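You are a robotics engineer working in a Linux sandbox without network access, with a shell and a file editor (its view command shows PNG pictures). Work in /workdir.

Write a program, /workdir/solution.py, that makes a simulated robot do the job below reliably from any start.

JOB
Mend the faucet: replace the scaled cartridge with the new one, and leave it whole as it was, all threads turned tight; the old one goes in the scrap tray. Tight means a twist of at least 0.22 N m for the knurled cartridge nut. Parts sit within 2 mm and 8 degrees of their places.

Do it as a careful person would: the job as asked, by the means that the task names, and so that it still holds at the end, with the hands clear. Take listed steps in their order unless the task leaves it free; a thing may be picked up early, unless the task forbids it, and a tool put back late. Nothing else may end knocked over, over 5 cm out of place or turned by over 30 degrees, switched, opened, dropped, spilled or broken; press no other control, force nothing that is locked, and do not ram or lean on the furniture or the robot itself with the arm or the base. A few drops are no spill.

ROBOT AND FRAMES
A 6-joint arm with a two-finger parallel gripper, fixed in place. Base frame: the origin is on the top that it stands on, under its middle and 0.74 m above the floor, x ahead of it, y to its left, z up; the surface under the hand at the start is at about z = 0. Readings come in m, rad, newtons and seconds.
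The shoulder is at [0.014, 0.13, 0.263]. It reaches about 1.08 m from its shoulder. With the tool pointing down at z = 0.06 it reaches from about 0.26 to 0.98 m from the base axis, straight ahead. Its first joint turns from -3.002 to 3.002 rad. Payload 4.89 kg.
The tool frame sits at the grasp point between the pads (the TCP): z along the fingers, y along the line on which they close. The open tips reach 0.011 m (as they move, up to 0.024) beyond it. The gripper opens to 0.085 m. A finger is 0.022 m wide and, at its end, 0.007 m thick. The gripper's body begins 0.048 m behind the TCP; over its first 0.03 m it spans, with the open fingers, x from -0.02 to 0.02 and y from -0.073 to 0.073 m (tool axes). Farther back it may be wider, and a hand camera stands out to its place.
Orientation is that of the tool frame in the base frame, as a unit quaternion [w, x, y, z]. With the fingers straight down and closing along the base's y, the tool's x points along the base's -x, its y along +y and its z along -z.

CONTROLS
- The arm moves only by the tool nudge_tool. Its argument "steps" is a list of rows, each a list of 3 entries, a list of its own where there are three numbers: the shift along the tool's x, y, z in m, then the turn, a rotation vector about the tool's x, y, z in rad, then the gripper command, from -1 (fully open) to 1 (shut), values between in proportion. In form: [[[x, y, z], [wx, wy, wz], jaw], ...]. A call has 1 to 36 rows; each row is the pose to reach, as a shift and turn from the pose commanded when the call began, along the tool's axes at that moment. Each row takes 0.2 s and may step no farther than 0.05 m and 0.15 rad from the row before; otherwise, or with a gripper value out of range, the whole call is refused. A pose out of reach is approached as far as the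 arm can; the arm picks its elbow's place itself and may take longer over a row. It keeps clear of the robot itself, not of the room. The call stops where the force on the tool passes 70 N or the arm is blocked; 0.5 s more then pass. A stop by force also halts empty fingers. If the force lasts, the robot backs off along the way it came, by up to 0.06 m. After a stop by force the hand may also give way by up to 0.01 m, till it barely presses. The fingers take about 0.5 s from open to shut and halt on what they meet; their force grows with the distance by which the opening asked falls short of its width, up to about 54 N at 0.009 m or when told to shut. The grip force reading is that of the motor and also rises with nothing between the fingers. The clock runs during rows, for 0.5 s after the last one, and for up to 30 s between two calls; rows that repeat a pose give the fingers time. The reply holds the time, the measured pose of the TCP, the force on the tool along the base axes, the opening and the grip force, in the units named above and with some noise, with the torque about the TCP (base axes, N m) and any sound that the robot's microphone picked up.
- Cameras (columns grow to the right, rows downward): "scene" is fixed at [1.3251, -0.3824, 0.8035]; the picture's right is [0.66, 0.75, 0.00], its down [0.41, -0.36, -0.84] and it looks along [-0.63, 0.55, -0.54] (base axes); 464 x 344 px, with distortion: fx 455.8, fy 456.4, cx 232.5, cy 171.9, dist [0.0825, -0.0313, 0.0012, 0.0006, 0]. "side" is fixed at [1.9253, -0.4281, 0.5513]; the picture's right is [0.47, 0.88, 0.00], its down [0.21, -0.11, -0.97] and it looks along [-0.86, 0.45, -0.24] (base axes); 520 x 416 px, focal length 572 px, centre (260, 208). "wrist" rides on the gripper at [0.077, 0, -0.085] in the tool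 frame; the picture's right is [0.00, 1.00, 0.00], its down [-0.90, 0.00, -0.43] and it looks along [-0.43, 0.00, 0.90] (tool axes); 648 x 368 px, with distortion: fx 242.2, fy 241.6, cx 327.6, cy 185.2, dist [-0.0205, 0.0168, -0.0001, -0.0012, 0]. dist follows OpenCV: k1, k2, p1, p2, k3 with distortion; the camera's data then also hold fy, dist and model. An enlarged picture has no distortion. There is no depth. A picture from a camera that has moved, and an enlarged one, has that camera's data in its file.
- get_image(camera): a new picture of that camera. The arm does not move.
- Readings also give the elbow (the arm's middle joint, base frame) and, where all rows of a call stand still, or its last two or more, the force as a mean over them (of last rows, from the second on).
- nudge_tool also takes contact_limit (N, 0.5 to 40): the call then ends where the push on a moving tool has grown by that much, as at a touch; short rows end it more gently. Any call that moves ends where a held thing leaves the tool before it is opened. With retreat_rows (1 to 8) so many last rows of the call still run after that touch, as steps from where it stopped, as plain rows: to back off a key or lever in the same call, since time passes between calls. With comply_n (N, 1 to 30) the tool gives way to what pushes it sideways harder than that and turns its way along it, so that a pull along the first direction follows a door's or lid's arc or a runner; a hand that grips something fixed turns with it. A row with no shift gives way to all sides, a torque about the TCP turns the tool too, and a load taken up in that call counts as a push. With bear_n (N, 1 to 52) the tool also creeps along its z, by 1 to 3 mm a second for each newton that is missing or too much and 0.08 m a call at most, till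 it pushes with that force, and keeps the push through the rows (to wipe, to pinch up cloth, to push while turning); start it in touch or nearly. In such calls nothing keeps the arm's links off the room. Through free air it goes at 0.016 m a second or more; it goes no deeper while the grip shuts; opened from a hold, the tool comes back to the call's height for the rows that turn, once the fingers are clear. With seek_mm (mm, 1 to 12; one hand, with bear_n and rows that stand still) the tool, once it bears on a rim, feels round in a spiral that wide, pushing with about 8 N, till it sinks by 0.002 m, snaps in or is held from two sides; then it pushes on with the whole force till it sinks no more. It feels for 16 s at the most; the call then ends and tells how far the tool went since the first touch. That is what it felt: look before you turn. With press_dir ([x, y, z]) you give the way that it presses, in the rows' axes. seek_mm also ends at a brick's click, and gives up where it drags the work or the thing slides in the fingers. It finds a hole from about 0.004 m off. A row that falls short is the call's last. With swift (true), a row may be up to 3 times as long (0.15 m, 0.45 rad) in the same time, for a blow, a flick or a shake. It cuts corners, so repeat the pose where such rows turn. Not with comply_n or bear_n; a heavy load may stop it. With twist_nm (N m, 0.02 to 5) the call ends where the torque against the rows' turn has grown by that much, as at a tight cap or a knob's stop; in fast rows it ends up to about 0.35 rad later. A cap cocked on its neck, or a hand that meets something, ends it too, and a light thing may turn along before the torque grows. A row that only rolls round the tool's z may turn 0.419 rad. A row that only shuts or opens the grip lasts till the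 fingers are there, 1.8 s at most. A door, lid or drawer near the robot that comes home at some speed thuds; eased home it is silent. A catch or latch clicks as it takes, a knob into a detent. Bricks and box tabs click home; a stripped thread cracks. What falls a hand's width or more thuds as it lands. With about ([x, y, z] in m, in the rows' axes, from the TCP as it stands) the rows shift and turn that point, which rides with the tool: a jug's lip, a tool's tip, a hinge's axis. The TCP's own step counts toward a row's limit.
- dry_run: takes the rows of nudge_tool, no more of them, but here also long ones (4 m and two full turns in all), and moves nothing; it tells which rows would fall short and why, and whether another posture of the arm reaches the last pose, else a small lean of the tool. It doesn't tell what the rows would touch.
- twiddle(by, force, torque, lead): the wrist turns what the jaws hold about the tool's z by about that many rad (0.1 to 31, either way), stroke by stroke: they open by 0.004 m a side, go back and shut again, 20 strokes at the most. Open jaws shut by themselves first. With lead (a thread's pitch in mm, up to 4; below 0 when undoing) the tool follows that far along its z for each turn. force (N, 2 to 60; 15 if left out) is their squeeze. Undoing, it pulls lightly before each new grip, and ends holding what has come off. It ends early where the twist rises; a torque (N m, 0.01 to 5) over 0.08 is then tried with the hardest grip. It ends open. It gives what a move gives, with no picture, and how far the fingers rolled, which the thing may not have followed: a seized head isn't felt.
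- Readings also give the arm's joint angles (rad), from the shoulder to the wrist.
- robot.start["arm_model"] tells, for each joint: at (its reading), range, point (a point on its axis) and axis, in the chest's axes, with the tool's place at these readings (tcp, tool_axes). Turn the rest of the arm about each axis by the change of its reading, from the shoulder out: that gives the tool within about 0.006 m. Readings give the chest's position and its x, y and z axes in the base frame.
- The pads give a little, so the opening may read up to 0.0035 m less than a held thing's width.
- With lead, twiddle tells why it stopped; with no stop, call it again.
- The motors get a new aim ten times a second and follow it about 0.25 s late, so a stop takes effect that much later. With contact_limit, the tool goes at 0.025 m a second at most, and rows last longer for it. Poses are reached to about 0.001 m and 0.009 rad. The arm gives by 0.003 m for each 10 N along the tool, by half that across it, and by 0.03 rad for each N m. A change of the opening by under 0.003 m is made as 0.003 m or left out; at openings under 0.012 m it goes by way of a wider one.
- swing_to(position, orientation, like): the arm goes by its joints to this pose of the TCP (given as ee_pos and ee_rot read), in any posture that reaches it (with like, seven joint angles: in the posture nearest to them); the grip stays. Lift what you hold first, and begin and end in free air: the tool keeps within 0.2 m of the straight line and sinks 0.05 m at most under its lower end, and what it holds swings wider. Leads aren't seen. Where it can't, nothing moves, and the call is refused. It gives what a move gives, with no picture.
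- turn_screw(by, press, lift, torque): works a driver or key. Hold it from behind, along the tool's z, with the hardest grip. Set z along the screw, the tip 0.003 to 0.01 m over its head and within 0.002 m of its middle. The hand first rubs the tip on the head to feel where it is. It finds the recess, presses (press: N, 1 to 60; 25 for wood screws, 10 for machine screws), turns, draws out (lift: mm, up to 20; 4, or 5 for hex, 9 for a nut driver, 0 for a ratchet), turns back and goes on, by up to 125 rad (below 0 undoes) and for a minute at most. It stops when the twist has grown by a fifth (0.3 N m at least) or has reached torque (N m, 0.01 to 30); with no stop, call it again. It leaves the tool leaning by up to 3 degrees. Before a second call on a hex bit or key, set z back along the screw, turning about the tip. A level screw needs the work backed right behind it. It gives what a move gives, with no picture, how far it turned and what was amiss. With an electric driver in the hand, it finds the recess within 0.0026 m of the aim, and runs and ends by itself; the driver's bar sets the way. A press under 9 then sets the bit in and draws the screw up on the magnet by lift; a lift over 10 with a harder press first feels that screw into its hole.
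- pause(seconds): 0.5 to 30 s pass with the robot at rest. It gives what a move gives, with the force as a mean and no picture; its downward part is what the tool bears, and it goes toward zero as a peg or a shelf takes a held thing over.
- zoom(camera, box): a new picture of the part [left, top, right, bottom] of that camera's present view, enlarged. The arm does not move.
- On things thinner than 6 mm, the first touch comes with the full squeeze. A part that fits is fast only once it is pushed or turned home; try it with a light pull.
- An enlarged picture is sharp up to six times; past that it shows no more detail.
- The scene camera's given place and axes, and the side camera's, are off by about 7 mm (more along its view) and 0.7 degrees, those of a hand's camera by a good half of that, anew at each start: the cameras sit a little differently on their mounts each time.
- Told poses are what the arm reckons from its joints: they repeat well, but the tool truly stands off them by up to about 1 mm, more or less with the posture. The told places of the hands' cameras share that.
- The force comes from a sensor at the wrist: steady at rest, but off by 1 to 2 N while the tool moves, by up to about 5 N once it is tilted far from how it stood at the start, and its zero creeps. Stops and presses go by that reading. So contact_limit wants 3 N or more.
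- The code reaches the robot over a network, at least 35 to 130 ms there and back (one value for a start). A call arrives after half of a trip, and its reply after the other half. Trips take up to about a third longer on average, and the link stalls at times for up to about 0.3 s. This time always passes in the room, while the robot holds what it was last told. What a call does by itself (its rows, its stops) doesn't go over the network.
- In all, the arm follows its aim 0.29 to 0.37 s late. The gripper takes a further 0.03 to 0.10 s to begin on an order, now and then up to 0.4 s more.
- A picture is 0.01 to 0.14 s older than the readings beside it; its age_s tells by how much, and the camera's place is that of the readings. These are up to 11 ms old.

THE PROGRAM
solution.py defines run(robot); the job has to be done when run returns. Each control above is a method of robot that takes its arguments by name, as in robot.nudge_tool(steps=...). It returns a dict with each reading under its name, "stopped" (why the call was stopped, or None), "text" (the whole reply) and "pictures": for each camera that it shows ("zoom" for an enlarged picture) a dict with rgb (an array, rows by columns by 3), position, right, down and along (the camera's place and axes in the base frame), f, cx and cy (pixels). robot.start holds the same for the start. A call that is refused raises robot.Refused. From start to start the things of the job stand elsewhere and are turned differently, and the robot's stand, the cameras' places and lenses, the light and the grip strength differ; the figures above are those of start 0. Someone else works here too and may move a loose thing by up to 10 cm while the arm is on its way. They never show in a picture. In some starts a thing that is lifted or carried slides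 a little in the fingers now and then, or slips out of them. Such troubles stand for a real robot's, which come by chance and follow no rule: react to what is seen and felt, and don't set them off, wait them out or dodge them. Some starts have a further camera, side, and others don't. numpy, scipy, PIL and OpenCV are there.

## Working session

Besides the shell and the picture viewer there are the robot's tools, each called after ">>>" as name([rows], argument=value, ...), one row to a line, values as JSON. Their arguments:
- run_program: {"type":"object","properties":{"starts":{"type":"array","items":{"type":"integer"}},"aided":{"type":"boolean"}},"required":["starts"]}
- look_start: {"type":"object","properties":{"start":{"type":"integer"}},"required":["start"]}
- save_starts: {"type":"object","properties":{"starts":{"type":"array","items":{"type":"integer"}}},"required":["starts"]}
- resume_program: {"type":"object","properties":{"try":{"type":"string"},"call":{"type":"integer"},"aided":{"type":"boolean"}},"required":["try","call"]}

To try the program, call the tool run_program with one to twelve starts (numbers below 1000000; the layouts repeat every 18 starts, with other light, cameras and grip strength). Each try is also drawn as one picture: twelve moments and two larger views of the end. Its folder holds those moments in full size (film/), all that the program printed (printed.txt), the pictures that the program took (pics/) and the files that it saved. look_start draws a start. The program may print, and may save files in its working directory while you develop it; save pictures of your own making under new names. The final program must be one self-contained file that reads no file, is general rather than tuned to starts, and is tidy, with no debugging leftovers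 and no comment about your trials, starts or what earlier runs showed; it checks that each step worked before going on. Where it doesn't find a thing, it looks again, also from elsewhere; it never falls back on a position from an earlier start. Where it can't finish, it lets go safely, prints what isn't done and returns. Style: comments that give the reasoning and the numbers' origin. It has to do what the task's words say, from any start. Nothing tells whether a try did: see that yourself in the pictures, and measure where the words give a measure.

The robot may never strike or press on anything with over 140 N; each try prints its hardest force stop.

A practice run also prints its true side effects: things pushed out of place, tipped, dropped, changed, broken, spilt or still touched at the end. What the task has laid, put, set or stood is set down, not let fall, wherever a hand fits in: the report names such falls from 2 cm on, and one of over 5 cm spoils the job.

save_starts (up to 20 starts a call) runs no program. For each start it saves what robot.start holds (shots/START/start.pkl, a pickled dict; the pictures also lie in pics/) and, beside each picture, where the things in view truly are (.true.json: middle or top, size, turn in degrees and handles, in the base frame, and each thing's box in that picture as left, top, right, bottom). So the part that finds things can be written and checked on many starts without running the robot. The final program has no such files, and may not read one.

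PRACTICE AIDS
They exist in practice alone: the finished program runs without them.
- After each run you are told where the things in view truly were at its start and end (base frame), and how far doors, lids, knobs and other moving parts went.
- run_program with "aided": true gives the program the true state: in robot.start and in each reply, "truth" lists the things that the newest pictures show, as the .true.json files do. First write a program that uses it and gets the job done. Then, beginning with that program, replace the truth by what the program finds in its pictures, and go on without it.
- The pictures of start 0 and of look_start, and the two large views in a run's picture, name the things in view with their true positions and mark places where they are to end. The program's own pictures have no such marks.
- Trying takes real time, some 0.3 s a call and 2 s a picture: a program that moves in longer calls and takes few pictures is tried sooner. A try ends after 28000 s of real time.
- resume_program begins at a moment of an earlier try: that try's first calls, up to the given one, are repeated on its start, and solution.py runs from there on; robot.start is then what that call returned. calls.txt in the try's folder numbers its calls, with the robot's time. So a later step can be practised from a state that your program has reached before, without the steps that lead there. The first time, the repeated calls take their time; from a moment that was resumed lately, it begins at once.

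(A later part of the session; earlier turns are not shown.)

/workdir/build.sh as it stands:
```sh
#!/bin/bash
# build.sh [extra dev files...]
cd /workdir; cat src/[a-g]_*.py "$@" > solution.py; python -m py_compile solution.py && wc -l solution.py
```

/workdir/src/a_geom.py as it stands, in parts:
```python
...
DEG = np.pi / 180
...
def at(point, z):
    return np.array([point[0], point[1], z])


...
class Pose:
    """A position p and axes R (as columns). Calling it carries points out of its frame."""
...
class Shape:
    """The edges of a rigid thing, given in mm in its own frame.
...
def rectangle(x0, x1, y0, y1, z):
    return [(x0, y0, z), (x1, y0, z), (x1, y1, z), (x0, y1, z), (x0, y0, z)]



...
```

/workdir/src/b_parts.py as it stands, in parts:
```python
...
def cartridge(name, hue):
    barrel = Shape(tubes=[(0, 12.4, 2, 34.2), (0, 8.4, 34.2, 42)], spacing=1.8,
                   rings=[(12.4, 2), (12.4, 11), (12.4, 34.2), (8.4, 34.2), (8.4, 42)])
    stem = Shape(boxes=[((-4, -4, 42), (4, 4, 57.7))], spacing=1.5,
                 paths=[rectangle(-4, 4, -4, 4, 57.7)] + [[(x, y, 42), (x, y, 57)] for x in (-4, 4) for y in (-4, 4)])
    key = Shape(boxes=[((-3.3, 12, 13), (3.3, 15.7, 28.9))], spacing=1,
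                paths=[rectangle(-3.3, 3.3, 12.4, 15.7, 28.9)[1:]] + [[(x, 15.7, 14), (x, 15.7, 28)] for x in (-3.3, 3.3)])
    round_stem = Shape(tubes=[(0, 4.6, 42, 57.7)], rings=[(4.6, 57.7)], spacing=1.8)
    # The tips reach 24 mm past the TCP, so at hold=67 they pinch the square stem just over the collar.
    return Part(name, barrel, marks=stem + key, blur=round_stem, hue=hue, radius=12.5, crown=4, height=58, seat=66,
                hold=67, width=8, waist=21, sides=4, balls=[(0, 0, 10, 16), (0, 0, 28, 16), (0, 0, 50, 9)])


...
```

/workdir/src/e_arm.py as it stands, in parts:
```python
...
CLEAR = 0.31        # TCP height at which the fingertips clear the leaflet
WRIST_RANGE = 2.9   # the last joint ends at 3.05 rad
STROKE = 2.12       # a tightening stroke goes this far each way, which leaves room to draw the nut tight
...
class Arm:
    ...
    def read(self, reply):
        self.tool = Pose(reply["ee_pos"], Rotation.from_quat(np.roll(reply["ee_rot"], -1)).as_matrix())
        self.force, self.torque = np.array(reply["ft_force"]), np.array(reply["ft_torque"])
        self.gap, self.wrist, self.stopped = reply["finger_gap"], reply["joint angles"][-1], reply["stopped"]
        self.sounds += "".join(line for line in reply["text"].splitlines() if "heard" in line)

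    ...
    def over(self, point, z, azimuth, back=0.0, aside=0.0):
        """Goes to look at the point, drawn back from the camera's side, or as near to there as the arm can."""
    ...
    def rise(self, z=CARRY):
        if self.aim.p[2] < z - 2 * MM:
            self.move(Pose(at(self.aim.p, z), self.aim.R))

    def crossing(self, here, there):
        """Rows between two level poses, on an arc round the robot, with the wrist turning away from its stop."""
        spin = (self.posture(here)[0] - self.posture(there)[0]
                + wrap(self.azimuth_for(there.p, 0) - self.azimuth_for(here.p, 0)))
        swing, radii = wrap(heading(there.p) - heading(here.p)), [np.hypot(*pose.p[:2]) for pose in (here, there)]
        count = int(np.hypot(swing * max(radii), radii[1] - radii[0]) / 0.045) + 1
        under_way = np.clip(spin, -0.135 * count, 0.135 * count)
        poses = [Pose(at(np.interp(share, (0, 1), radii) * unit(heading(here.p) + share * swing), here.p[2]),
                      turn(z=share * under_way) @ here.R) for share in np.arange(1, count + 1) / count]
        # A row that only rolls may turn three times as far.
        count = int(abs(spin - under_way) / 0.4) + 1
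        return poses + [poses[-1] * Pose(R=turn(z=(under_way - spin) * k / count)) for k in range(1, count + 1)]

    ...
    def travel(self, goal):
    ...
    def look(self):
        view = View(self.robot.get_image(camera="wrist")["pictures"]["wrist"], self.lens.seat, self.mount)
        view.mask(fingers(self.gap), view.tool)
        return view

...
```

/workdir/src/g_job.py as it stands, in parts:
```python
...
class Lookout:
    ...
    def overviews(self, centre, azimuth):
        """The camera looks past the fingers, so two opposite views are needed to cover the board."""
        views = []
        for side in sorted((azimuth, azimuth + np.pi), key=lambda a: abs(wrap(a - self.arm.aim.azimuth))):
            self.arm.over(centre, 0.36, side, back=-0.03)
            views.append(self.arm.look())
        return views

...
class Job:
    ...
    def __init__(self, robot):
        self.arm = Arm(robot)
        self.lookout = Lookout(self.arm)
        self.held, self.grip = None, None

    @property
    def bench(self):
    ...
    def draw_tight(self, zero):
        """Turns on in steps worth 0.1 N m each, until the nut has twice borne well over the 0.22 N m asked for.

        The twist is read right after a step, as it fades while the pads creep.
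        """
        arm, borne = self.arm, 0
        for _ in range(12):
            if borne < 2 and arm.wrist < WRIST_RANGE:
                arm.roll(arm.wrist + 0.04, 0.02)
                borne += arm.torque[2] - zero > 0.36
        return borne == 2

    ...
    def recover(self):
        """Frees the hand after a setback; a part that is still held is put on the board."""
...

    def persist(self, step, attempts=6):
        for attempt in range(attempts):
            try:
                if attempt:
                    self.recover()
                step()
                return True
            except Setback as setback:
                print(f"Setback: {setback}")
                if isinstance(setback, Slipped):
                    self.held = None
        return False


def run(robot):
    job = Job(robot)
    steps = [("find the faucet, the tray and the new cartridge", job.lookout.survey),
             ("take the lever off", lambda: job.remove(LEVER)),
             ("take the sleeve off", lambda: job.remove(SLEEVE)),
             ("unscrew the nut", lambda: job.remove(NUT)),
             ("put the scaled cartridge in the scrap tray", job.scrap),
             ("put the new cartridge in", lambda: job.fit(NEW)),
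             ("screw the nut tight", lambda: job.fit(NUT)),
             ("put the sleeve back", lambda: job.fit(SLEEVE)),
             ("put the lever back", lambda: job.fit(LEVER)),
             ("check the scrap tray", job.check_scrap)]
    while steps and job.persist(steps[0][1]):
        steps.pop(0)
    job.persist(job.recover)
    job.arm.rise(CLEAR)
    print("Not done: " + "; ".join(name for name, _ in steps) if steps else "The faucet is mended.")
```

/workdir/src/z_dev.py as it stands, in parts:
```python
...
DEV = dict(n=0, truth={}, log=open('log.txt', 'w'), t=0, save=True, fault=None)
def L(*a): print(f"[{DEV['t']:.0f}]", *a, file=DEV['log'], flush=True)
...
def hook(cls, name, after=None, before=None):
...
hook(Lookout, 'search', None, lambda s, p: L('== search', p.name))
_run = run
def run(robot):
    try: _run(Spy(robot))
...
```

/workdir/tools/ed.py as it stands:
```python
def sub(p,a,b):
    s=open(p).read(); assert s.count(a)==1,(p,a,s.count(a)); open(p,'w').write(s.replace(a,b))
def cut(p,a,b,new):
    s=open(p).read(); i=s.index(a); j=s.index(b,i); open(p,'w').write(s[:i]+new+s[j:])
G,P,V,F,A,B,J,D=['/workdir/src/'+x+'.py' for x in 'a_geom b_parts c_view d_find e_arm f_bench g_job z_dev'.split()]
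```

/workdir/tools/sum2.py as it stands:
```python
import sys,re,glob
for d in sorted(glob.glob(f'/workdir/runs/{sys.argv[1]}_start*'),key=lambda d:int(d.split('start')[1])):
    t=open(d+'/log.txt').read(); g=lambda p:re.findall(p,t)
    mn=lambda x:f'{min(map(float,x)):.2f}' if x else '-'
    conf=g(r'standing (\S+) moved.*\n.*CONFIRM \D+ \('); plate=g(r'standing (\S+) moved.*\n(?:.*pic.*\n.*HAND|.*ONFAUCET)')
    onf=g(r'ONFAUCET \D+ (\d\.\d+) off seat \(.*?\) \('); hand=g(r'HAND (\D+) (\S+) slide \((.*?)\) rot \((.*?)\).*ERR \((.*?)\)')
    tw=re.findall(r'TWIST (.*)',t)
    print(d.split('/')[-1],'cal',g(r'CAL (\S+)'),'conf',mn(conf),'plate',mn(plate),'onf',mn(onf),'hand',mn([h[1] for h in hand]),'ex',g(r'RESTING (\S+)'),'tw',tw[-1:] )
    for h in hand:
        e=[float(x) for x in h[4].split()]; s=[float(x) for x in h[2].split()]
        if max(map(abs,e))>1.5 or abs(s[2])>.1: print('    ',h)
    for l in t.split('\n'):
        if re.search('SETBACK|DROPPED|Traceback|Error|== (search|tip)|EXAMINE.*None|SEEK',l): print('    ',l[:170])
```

```bash
cd /workdir && python - <<'EOF'
exec(open('tools/ed.py').read())
sub(P,'''    barrel = Shape(tubes=[(0, 12.4, 2, 34.2), (0, 8.4, 34.2, 42)], spacing=1.8,
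                   rings=[(12.4, 2), (12.4, 11), (12.4, 34.2), (8.4, 34.2), (8.4, 42)])
    stem = Shape(boxes=[((-4, -4, 42), (4, 4, 57.7))], spacing=1.5,
                 paths=[rectangle(-4, 4, -4, 4, 57.7)] + [[(x, y, 42), (x, y, 57)] for x in (-4, 4) for y in (-4, 4)])''',
'''    barrel = Shape(tubes=[(0, 12.3, 2, 34.2), (0, 8.4, 34.2, 42)], spacing=1.8,
                   rings=[(12.3, 2), (12.3, 11), (12.3, 34), (11.6, 35), (7.7, 43)])
    stem = Shape(boxes=[((-4, -4, 42), (4, 4, 57))], spacing=1.5,
                 paths=[rectangle(-4, 4, -4, 4, 57.3)] + [[(x, y, 43), (x, y, 57)] for x in (-4, 4) for y in (-4, 4)])''')
sub(A,'''        count = int(np.hypot(swing * max(radii), radii[1] - radii[0]) / 0.045) + 1
''','''        # A long swing takes the shoulder past things that no camera has shown, so it is made slowly.
        step = 0.045 if abs(swing) < 25 * DEG else 0.012
        count = int(np.hypot(swing * max(radii), radii[1] - radii[0]) / step) + 1
''')
sub(J,"borne += arm.torque[2] - zero > 0.36","borne += arm.torque[2] - zero > 0.42")
sub(J,'''        self.held, self.grip = None, None

''','''        self.held, self.grip, self.home = None, None, self.arm.tool

''')
sub(J,'''    def persist(self''','''    def leave(self):
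        """Takes the empty hand back to where it began, high over everything."""
        self.recover()
        self.arm.travel(Pose(at(self.home.p, max(self.home.p[2], OVERVIEW)), self.home.R))

    def persist(self''')
sub(J,'''    job.persist(job.recover)
    job.arm.rise(CLEAR)
''','''    job.persist(job.leave)
''')
sub(J,"self.arm.over(centre, 0.36, side, back=-0.03)","self.arm.over(centre, OVERVIEW, side, back=-0.03)")
sub(A,"WRIST_RANGE = 2.9 ","OVERVIEW = 0.36     # TCP height from which the camera takes in the board's whole length\nWRIST_RANGE = 2.9 ")
sub(D,"_run = run\n","""def _home(r, j):
    j.arm.look(); L('LEAFLET', [(n, t.get('centre'), t.get('yaw')) for n, t in DEV['truth'].items() if 'box leaflet' in n])
hook(Job, 'leave', _home)
_run = run
""")
s=open('tools/sum2.py').read().replace("|SEEK'","|leant|LEAFLET ..\\S'"); open('tools/sum2.py','w').write(s)
EOF
f(){ grep -v -E "  pic |standing|propose|anyhow|plate |tray " runs/022_start$1/log.txt | sed -E 's/ ln=[-0-9]+//; s/ F=.*gap/ gap/' | awk -v a=$2 -v b=$3 '{t=substr($1,2)+0} t>=a && t<=b' | cut -c1-150; echo; }; f 43 42 53; f 43 255 266; grep EXAMINE runs/022_start43/log.txt | cut -c1-150; ./build.sh src/z_dev.py
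```

```text
[43]     p=(462.2 305.0 149.3) az=99 q7=1.80 gap=42.0
[45]     p=(463.3 304.6 161.2) az=99 q7=1.80 gap=42.0 heard: pop
[45] == park
[45] PLACE lever (326.0 296.7 12.0) az=-120.0 tilt=0.0 30
[48]     p=(326.1 296.4 200.5) az=60 q7=2.59 gap=0.0 stopped in row 9: the held thing left the tool; the commanded pose is now the measured one
[48] !! SETBACK in rows the part slipped out of the fingers
[48] == recover
[49]     p=(326.2 296.3 200.5) az=60 q7=2.59 gap=12.0
[49] == remove lever
[52]     p=(463.1 304.5 199.8) az=98 q7=1.80 gap=56.5
[52] ONFAUCET lever 0.24 off seat (-0.1 -0.1 -1.8) None TRUE (359.6 372.0 12.0) az=-114.0 tilt=0.0 truetilt=0
[52] == search lever

[258]     p=(595.5 375.8 78.9) az=-1 q7=-2.71 gap=38.7
[259]     p=(595.4 375.8 79.0) az=-1 q7=-2.71 gap=8.0
[261]     p=(485.4 307.7 200.2) az=-26 q7=-2.32 gap=0.0 heard: thud stopped in row 8: the held thing left the tool; the commanded pose is now the meas
[261] !! SETBACK in rows the part slipped out of the fingers
[261] == recover
[262]     p=(485.5 307.7 200.2) az=-26 q7=-2.32 gap=12.0
[262] == fit new cartridge
[265]     p=(462.8 304.3 200.5) az=-82 q7=-1.34 gap=38.7
[265] ONFAUCET new cartridge 0.14 off seat (-0.0 0.0 -1.3) None TRUE (562.2 354.5 12.0) az=171.0 tilt=0.0 truetilt=0
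[265] == search new cartridge

[30] EXAMINE new cartridge (590.5 376.7 41.0) -> (595.4 375.8 12.0) az=179.4 tilt=0.0 ERR (1.4 -0.7 0.0) 0.4 truetilt=0
[74] EXAMINE lever (359.5 372.2 21.7) -> (359.5 371.6 12.0) az=-114.0 tilt=0.0 ERR (-0.1 -0.5 -0.0) 0.0 truetilt=0
[279] EXAMINE new cartridge (560.5 355.7 41.0) -> (563.8 353.8 11.8) az=168.8 tilt=0.4 ERR (1.6 -0.7 -0.2) -2.2 truetilt=0
[522] EXAMINE scaled cartridge (672.5 226.3 45.0) -> (672.3 226.5 15.4) az=-87.1 tilt=0.1 ERR (-0.2 -0.4 -0.6) -0.1 truetilt=0
1531 solution.py
```

>>> run_program(starts=[50,68,86,104], aided=true)

```text
start 50: the program ran to its end; ended at 562 s after 345 calls; force stops 0; side effects: none; picture: runs/025_start50/film.png
truly, at the start (base frame, m): mixer faucet body middle [0.261, -0.457, 0.057], turned -99.0 degrees; new cartridge middle [0.378, -0.489, 0.041], turned 89.0 degrees; faucet sleeve middle [0.293, -0.462, 0.105], turned -99.0 degrees; mixer faucet lever middle [0.265, -0.458, 0.137], turned -99.0 degrees; mixer scrap top [0.304, -0.707, 0.016], turned 173.0 degrees; nail brush middle [0.61, 0.105, 0.011], turned 170.0 degrees; balm tin middle [0.605, 0.185, 0.01], turned 90.0 degrees; salts carton middle [0.495, 0.105, 0.01], turned -175.0 degrees; lavender soap middle [0.49, 0.185, 0.011], turned 175.0 degrees; teal gift box inner wall middle [0.56, 0.279, 0.002], turned to -0.0 degrees (shut 90.0, open 0.0); teal gift box wall top middle [0.56, 0.307, 0.002], turned to -0.0 degrees (shut 90.0, open 0.0); teal gift box right front ear middle [0.667, 0.336, 0.002], turned to -0.0 degrees (shut 90.0, open 0.0); teal gift box front wall middle [0.56, 0.336, 0.002], turned to -0.0 degrees (shut 90.0, open 0.0); gift box leaflet middle [0.301, 0.25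, 0.133], turned 90.0 degrees; teal gift box left front ear middle [0.453, 0.336, 0.002], turned to -0.0 degrees (shut 90.0, open 0.0)
truly, at the end (base frame, m): mixer faucet body middle [0.261, -0.457, 0.057], turned -99.0 degrees; new cartridge middle [0.293, -0.463, 0.107], turned -99.0 degrees; faucet sleeve middle [0.293, -0.462, 0.105], turned 14.0 degrees; mixer faucet lever middle [0.265, -0.458, 0.137], turned -99.0 degrees; scaled cartridge middle [0.302, -0.709, 0.045], turned -99.0 degrees; mixer scrap top [0.304, -0.707, 0.016], turned 173.0 degrees; nail brush middle [0.61, 0.105, 0.011], turned 170.0 degrees; balm tin middle [0.605, 0.185, 0.01], turned 90.0 degrees; salts carton middle [0.495, 0.105, 0.01], turned -175.0 degrees; lavender soap middle [0.49, 0.185, 0.011], turned 175.0 degrees; teal gift box inner wall middle [0.56, 0.279, 0.002], turned to -0.0 degrees (shut 90.0, open 0.0); teal gift box wall top middle [0.56, 0.307, 0.002], turned to -0.0 degrees (shut 90.0, open 0.0); teal gift box right front ear middle [0.667, 0.336, 0.002], turned to -0.0 degrees (shut 90.0, open 0.0); teal gift box front wall middle [0.56, 0.336, 0.002], turned to -0.0 degrees (shut 90.0, open 0.0); gift box leaflet middle [0.313, 0.294, 0.133], turned 91.0 degrees
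truly, parts that move: teal gift box inner wall turns from 90 (shut) to 0 (open) degrees: -0 at the start, -0 to -0 on the way, -0 at the end; teal gift box wall top turns from 90 (shut) to 0 (open) degrees: -0 at the start, -0 to -0 on the way, -0 at the end; teal gift box right front ear turns from 90 (shut) to 0 (open) degrees: -0 at the start, -0 to -0 on the way, -0 at the end; teal gift box front wall turns from 90 (shut) to 0 (open) degrees: -0 at the start, -0 to -0 on the way, -0 at the end; teal gift box left front ear turns from 90 (shut) to 0 (open) degrees: -0 at the start, -0 to -0 on the way, -0 at the end
Setback: the part slipped out of the fingers
The faucet is mended.

start 68: the program ran to its end; ended at 561 s after 367 calls; force stops 0; side effects: none; picture: runs/025_start68/film.png
truly, at the start (base frame, m): mixer faucet body middle [0.261, -0.457, 0.057], turned -99.0 degrees; new cartridge middle [0.378, -0.489, 0.041], turned 89.0 degrees; faucet sleeve middle [0.293, -0.462, 0.105], turned -99.0 degrees; mixer faucet lever middle [0.265, -0.458, 0.137], turned -99.0 degrees; mixer scrap top [0.304, -0.707, 0.016], turned 173.0 degrees; nail brush middle [0.61, 0.105, 0.011], turned 170.0 degrees; balm tin middle [0.605, 0.185, 0.01], turned 90.0 degrees; salts carton middle [0.495, 0.105, 0.01], turned -175.0 degrees; lavender soap middle [0.49, 0.185, 0.011], turned 175.0 degrees; teal gift box inner wall middle [0.56, 0.279, 0.002], turned to -0.0 degrees (shut 90.0, open 0.0); teal gift box wall top middle [0.56, 0.307, 0.002], turned to -0.0 degrees (shut 90.0, open 0.0); teal gift box right front ear middle [0.667, 0.336, 0.002], turned to -0.0 degrees (shut 90.0, open 0.0); teal gift box front wall middle [0.56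, 0.336, 0.002], turned to -0.0 degrees (shut 90.0, open 0.0); gift box leaflet middle [0.301, 0.25, 0.133], turned 90.0 degrees; teal gift box left front ear middle [0.453, 0.336, 0.002], turned to -0.0 degrees (shut 90.0, open 0.0)
truly, at the end (base frame, m): mixer faucet body middle [0.261, -0.457, 0.057], turned -99.0 degrees; new cartridge middle [0.293, -0.463, 0.107], turned -99.0 degrees; faucet sleeve middle [0.293, -0.462, 0.105], turned -100.0 degrees; mixer faucet lever middle [0.265, -0.458, 0.137], turned -98.0 degrees; scaled cartridge middle [0.303, -0.709, 0.045], turned -96.0 degrees; mixer scrap top [0.304, -0.707, 0.016], turned 173.0 degrees; nail brush middle [0.61, 0.105, 0.011], turned 170.0 degrees; balm tin middle [0.605, 0.185, 0.01], turned 90.0 degrees; salts carton middle [0.495, 0.105, 0.01], turned -175.0 degrees; lavender soap middle [0.49, 0.185, 0.011], turned 175.0 degrees; teal gift box inner wall middle [0.56, 0.279, 0.002], turned to -0.0 degrees (shut 90.0, open 0.0); teal gift box wall top middle [0.56, 0.307, 0.002], turned to -0.0 degrees (shut 90.0, open 0.0); teal gift box right front ear middle [0.667, 0.336, 0.002], turned to -0.0 degrees (shut 90.0, open 0.0); teal gift box front wall middle [0.56, 0.336, 0.002], turned to -0.0 degrees (shut 90.0, open 0.0); gift box leaflet middle [0.316, 0.244, 0.133], turned 94.0 degrees
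truly, parts that move: teal gift box inner wall turns from 90 (shut) to 0 (open) degrees: -0 at the start, -0 to -0 on the way, -0 at the end; teal gift box wall top turns from 90 (shut) to 0 (open) degrees: -0 at the start, -0 to -0 on the way, -0 at the end; teal gift box right front ear turns from 90 (shut) to 0 (open) degrees: -0 at the start, -0 to -0 on the way, -0 at the end; teal gift box front wall turns from 90 (shut) to 0 (open) degrees: -0 at the start, -0 to -0 on the way, -0 at the end; teal gift box left front ear turns from 90 (shut) to 0 (open) degrees: -0 at the start, -0 to -0 on the way, -0 at the end
Setback: the part slipped out of the fingers
Setback: the lever isn't where it was
The faucet is mended.

start 86: the program ran to its end; ended at 610 s after 391 calls; force stops 0; side effects: none; picture: runs/025_start86/film.png
truly, at the start (base frame, m): mixer faucet body middle [0.261, -0.457, 0.057], turned -99.0 degrees; new cartridge middle [0.378, -0.489, 0.041], turned 89.0 degrees; faucet sleeve middle [0.293, -0.462, 0.105], turned -99.0 degrees; mixer faucet lever middle [0.265, -0.458, 0.137], turned -99.0 degrees; mixer scrap top [0.304, -0.707, 0.016], turned 173.0 degrees; nail brush middle [0.61, 0.105, 0.011], turned 170.0 degrees; balm tin middle [0.605, 0.185, 0.01], turned 90.0 degrees; salts carton middle [0.495, 0.105, 0.01], turned -175.0 degrees; lavender soap middle [0.49, 0.185, 0.011], turned 175.0 degrees; teal gift box inner wall middle [0.56, 0.279, 0.002], turned to -0.0 degrees (shut 90.0, open 0.0); teal gift box wall top middle [0.56, 0.307, 0.002], turned to -0.0 degrees (shut 90.0, open 0.0); teal gift box right front ear middle [0.667, 0.336, 0.002], turned to -0.0 degrees (shut 90.0, open 0.0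); teal gift box front wall middle [0.56, 0.336, 0.002], turned to -0.0 degrees (shut 90.0, open 0.0); gift box leaflet middle [0.301, 0.25, 0.133], turned 90.0 degrees; teal gift box left front ear middle [0.453, 0.336, 0.002], turned to -0.0 degrees (shut 90.0, open 0.0)
truly, at the end (base frame, m): mixer faucet body middle [0.263, -0.458, 0.057], turned -99.0 degrees; new cartridge middle [0.295, -0.464, 0.107], turned -99.0 degrees; faucet sleeve middle [0.295, -0.463, 0.105], turned -99.0 degrees; mixer faucet lever middle [0.267, -0.458, 0.137], turned -99.0 degrees; scaled cartridge middle [0.306, -0.71, 0.045], turned -96.0 degrees; mixer scrap top [0.304, -0.708, 0.016], turned 173.0 degrees; nail brush middle [0.61, 0.105, 0.011], turned 170.0 degrees; balm tin middle [0.605, 0.185, 0.01], turned 90.0 degrees; salts carton middle [0.495, 0.105, 0.01], turned -175.0 degrees; lavender soap middle [0.49, 0.185, 0.011], turned 175.0 degrees; teal gift box inner wall middle [0.56, 0.279, 0.002], turned to -0.0 degrees (shut 90.0, open 0.0); teal gift box wall top middle [0.56, 0.307, 0.002], turned to -0.0 degrees (shut 90.0, open 0.0); teal gift box right front ear middle [0.667, 0.336, 0.002], turned to -0.0 degrees (shut 90.0, open 0.0); teal gift box front wall middle [0.56, 0.336, 0.002], turned to -0.0 degrees (shut 90.0, open 0.0); gift box leaflet middle [0.317, 0.265, 0.133], turned 94.0 degrees
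truly, parts that move: teal gift box inner wall turns from 90 (shut) to 0 (open) degrees: -0 at the start, -0 to -0 on the way, -0 at the end; teal gift box wall top turns from 90 (shut) to 0 (open) degrees: -0 at the start, -0 to -0 on the way, -0 at the end; teal gift box right front ear turns from 90 (shut) to 0 (open) degrees: -0 at the start, -0 to -0 on the way, -0 at the end; teal gift box front wall turns from 90 (shut) to 0 (open) degrees: -0 at the start, -0 to -0 on the way, -0 at the end; teal gift box left front ear turns from 90 (shut) to 0 (open) degrees: -0 at the start, -0 to -0 on the way, -0 at the end
Setback: the part slipped out of the fingers
Setback: the lever catches on the way in
The faucet is mended.

start 104: the program ran to its end; ended at 508 s after 316 calls; force stops 0; side effects: guest box leaflet was pushed out of place; picture: runs/025_start104/film.png
truly, at the start (base frame, m): mixer faucet body middle [0.261, -0.457, 0.057], turned -99.0 degrees; new cartridge middle [0.378, -0.489, 0.041], turned 89.0 degrees; faucet sleeve middle [0.293, -0.462, 0.105], turned -99.0 degrees; mixer faucet lever middle [0.265, -0.458, 0.137], turned -99.0 degrees; mixer scrap top [0.304, -0.707, 0.016], turned 173.0 degrees; nail brush middle [0.61, 0.105, 0.011], turned 170.0 degrees; balm tin middle [0.605, 0.185, 0.01], turned 90.0 degrees; salts carton middle [0.495, 0.105, 0.01], turned -175.0 degrees; lavender soap middle [0.49, 0.185, 0.011], turned 175.0 degrees; teal gift box inner wall middle [0.56, 0.279, 0.002], turned to -0.0 degrees (shut 90.0, open 0.0); teal gift box wall top middle [0.56, 0.307, 0.002], turned to -0.0 degrees (shut 90.0, open 0.0); teal gift box right front ear middle [0.667, 0.336, 0.002],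 turned to -0.0 degrees (shut 90.0, open 0.0); teal gift box front wall middle [0.56, 0.336, 0.002], turned to -0.0 degrees (shut 90.0, open 0.0); gift box leaflet middle [0.301, 0.25, 0.133], turned 90.0 degrees; teal gift box left front ear middle [0.453, 0.336, 0.002], turned to -0.0 degrees (shut 90.0, open 0.0)
truly, at the end (base frame, m): mixer faucet body middle [0.261, -0.458, 0.057], turned -99.0 degrees; new cartridge middle [0.293, -0.464, 0.107], turned -99.0 degrees; faucet sleeve middle [0.293, -0.462, 0.105], turned -99.0 degrees; mixer faucet lever middle [0.265, -0.458, 0.137], turned -98.0 degrees; scaled cartridge middle [0.304, -0.708, 0.045], turned -96.0 degrees; mixer scrap top [0.304, -0.707, 0.016], turned 173.0 degrees; nail brush middle [0.61, 0.105, 0.011], turned 170.0 degrees; balm tin middle [0.605, 0.185, 0.01], turned 90.0 degrees; salts carton middle [0.495, 0.105, 0.01], turned -175.0 degrees; lavender soap middle [0.49, 0.185, 0.011], turned 175.0 degrees; teal gift box inner wall middle [0.56, 0.279, 0.002], turned to -0.0 degrees (shut 90.0, open 0.0); teal gift box wall top middle [0.56, 0.307, 0.002], turned to -0.0 degrees (shut 90.0, open 0.0); teal gift box right front ear middle [0.667, 0.336, 0.002], turned to -0.0 degrees (shut 90.0, open 0.0); teal gift box front wall middle [0.56, 0.336, 0.002], turned to -0.0 degrees (shut 90.0, open 0.0)
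truly, parts that move: teal gift box inner wall turns from 90 (shut) to 0 (open) degrees: -0 at the start, -0 to -0 on the way, -0 at the end; teal gift box wall top turns from 90 (shut) to 0 (open) degrees: -0 at the start, -0 to -0 on the way, -0 at the end; teal gift box right front ear turns from 90 (shut) to 0 (open) degrees: -0 at the start, -0 to -0 on the way, -0 at the end; teal gift box front wall turns from 90 (shut) to 0 (open) degrees: -0 at the start, -0 to -0 on the way, -0 at the end; teal gift box left front ear turns from 90 (shut) to 0 (open) degrees: -0 at the start, -0 to -0 on the way, -0 at the end
The faucet is mended.
```

```bash
cd /workdir; python tools/sum2.py 025 | cut -c1-190; for s in 50 68 86; do grep -E "EXAMINE|ONFAUCET.*None" runs/025_start$s/log.txt | cut -c1-150 | sed -n '2,4p'; done; awk '/== fit lever/{f=1} f{print} /catches/{exit}' runs/025_start86/log.txt | tail -9 | cut -c1-260
```

```text
025_start50 cal ['0.49'] conf 0.74 plate 0.85 onf 0.75 hand 0.72 ex ['0.57', '0.84', '0.59'] tw ['-0.23 -0.29 -0.26 -0.24 -0.15']
     ('new cartridge', '0.72', '0.4 0.3 -0.6', '0.1 -1.0 -0.0', '-0.4 0.2 -0.2')
     ('sleeve', '0.79', '1.1 0.2 0.5', '0.1 0.1 -0.0', '-0.1 0.5 0.2')
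     [27]     p=(359.3 -446.4 219.3) az=-167 ln=0 q7=-1.46 F=(1.2 -0.9 -0.2) T=(0.11 0.20 -0.01) gap=85.2 the upper arm leant on something, up to 7 N
     [98] !! SETBACK in rows the part slipped out of the fingers
     [103] == search sleeve
     [562] LEAFLET [('gift box leaflet', [0.313, 0.294, 0.133], 91.0)]
025_start68 cal ['0.56'] conf 0.02 plate 0.84 onf 0.70 hand 0.78 ex ['0.70', '0.68', '0.90', '0.72'] tw ['-0.40 -0.23 -0.29 -0.24 -0.30']
     ('new cartridge', '0.78', '1.2 0.6 -0.8', '0.1 -0.2 0.0', '-1.5 0.7 0.4')
     [34]     p=(292.6 -462.0 200.6) az=-36 ln=0 q7=2.40 F=(-0.2 0.2 0.9) T=(-0.03 -0.03 0.02) gap=85.3 the upper arm leant on something, up to 5 N
     [233] !! SETBACK in rows the part slipped out of the fingers
     [236] == search new cartridge
     [449] !! SETBACK in pick the lever isn't where it was
     [455] == search lever
     [561] LEAFLET [('gift box leaflet', [0.316, 0.244, 0.133], 94.0)]
025_start86 cal ['0.53'] conf 0.70 plate 0.46 onf 0.68 hand 0.83 ex ['0.71', '0.85', '0.59'] tw ['-0.51 -0.39 -0.22 -0.28 -0.36']
     ('new cartridge', '0.85', '0.2 0.0 -1.6', '0.2 0.2 -0.0', '0.6 -0.5 1.6')
     ('cartridge nut', '0.83', '0.5 0.2 -0.6', '-0.0 -0.7 0.0', '1.4 -0.6 1.0')
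     ('sleeve', '0.85', '1.5 0.2 -1.2', '0.0 -0.1 -0.0', '0.4 -0.3 1.5')
     [20]     p=(330.1 -477.2 360.4) az=-3 ln=0 q7=1.89 F=(0.0 0.4 0.2) T=(-0.08 -0.01 0.02) gap=85.2 the upper arm leant on something, up to 9 N
     [185] !! SETBACK in rows the part slipped out of the fingers
     [193] == search cartridge nut
     [516] !! SETBACK in fit the lever catches on the way in
     [610] LEAFLET [('gift box leaflet', [0.317, 0.265, 0.133], 94.0)]
025_start104 cal ['0.61'] conf 0.76 plate 0.70 onf 0.69 hand 0.81 ex ['0.73', '0.73'] tw ['-0.26 -0.22 -0.15 -0.27 -0.05']
     ('new cartridge', '0.81', '2.1 -0.0 -0.9', '0.1 -0.1 -0.0', '-1.1 0.6 0.5')
     ('sleeve', '0.81', '1.9 -0.0 -0.2', '0.1 0.3 -0.0', '-1.1 0.3 0.2')
     [21]     p=(329.2 -492.2 359.7) az=-3 ln=0 q7=1.89 F=(-0.1 -0.3 0.0) T=(0.04 0.00 -0.02) gap=85.3 the upper arm leant on something, up to 7 N
     [25]     p=(361.5 -446.9 220.1) az=-167 ln=0 q7=-1.46 F=(1.1 -0.6 0.4) T=(0.09 0.15 -0.02) gap=85.3 the upper arm leant on something, up to 6 N
     [61]     p=(390.4 -352.6 199.3) az=-0 ln=0 q7=2.05 F=(-0.2 -0.7 -1.1) T=(0.11 -0.05 -0.01) gap=42.0 the upper arm leant on something, up to 7 N
[103] ONFAUCET sleeve 0.48 off seat (0.1 0.1 -1.5) None TRUE (239.0 -585.0 12.5) az=120.0 tilt=0.0 truetilt=0
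[128] EXAMINE sleeve (235.9 -584.3 28.5) -> (238.5 -584.7 12.0) az=1.9 tilt=0.0 ERR (-0.5 0.3 -0.5) -118.1 truetilt=0
[537] EXAMINE scaled cartridge (302.6 -707.2 45.0) -> (302.7 -706.8 16.0) az=170.4 tilt=0.0 ERR (0.5 0.7 0.0) -0.6 truetilt=0
[236] ONFAUCET new cartridge 0.24 off seat (0.0 0.1 -1.5) None TRUE (378.0 -488.5 12.0) az=-1.0 tilt=0.0 truetilt=0
[250] EXAMINE new cartridge (377.0 -487.4 41.0) -> (376.4 -488.5 12.0) az=-0.8 tilt=0.0 ERR (-1.6 0.0 0.0) 0.2 truetilt=0
[455] ONFAUCET lever 0.29 off seat (0.2 -0.0 0.4) None TRUE (330.4 -321.8 12.0) az=133.0 tilt=0.0 truetilt=0
[193] ONFAUCET cartridge nut 0.24 off seat (-0.0 -0.0 9.4) None TRUE None no truth
[208] EXAMINE cartridge nut (383.0 -575.0 23.5) -> (384.9 -574.2 12.0) az=-4.4 tilt=0.0 ERR (2.9 -1.2 -0.5) -64.4 truetilt=0
[585] EXAMINE scaled cartridge (307.0 -709.5 45.0) -> (308.0 -709.4 16.0) az=174.8 tilt=0.0 ERR (1.9 -0.9 0.0) 0.8 truetilt=0
[499] HAND lever 0.52 slide (0.2 0.6 -1.5) rot (-0.2 -7.8 -0.1) 7.8 mid=(318.1 -512.6 186.7) TRUE mid=(291.0 -503.0 184.0) yaw=-109.0 tilt=9
[499]   faucet polish 0.36 moved (0.0 0.0 0.0)
[502]     p=(301.0 -464.6 199.6) az=171 ln=8 q7=-1.14 F=(0.3 -0.2 -1.1) T=(0.01 0.01 -0.01) gap=41.3
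[505]     p=(301.1 -465.0 161.3) az=171 ln=8 q7=-1.14 F=(0.3 0.1 1.2) T=(0.03 0.02 0.00) gap=41.3 TOUCH
[506]     p=(301.1 -465.1 161.3) az=171 ln=8 q7=-1.14 F=(0.1 0.3 1.3) T=(-0.03 -0.01 0.00) gap=41.3 TOUCH
[506] SEEK
[515]     p=(298.7 -463.7 159.1) az=172 ln=9 q7=-1.14 F=(0.5 0.3 0.8) T=(0.01 -0.03 0.00) gap=41.3 the tool went since the first touch: [-0.0023, 0.0014, -0.002] stopped in row 2: it sank and bears again, or is held from two sides; the commanded pose is now th
[516]     p=(298.7 -463.7 159.1) az=172 ln=9 q7=-1.14 F=(-0.3 0.5 0.5) T=(-0.09 -0.08 0.01) gap=41.3 TOUCH
[516] !! SETBACK in fit the lever catches on the way in/workdir/tools/sum2.py:13: SyntaxWarning: invalid escape sequence '\S'
  if re.search('SETBACK|DROPPED|Traceback|Error|== (search|tip)|EXAMINE.*None|leant|LEAFLET ..\S',l): print('    ',l[:170])
```

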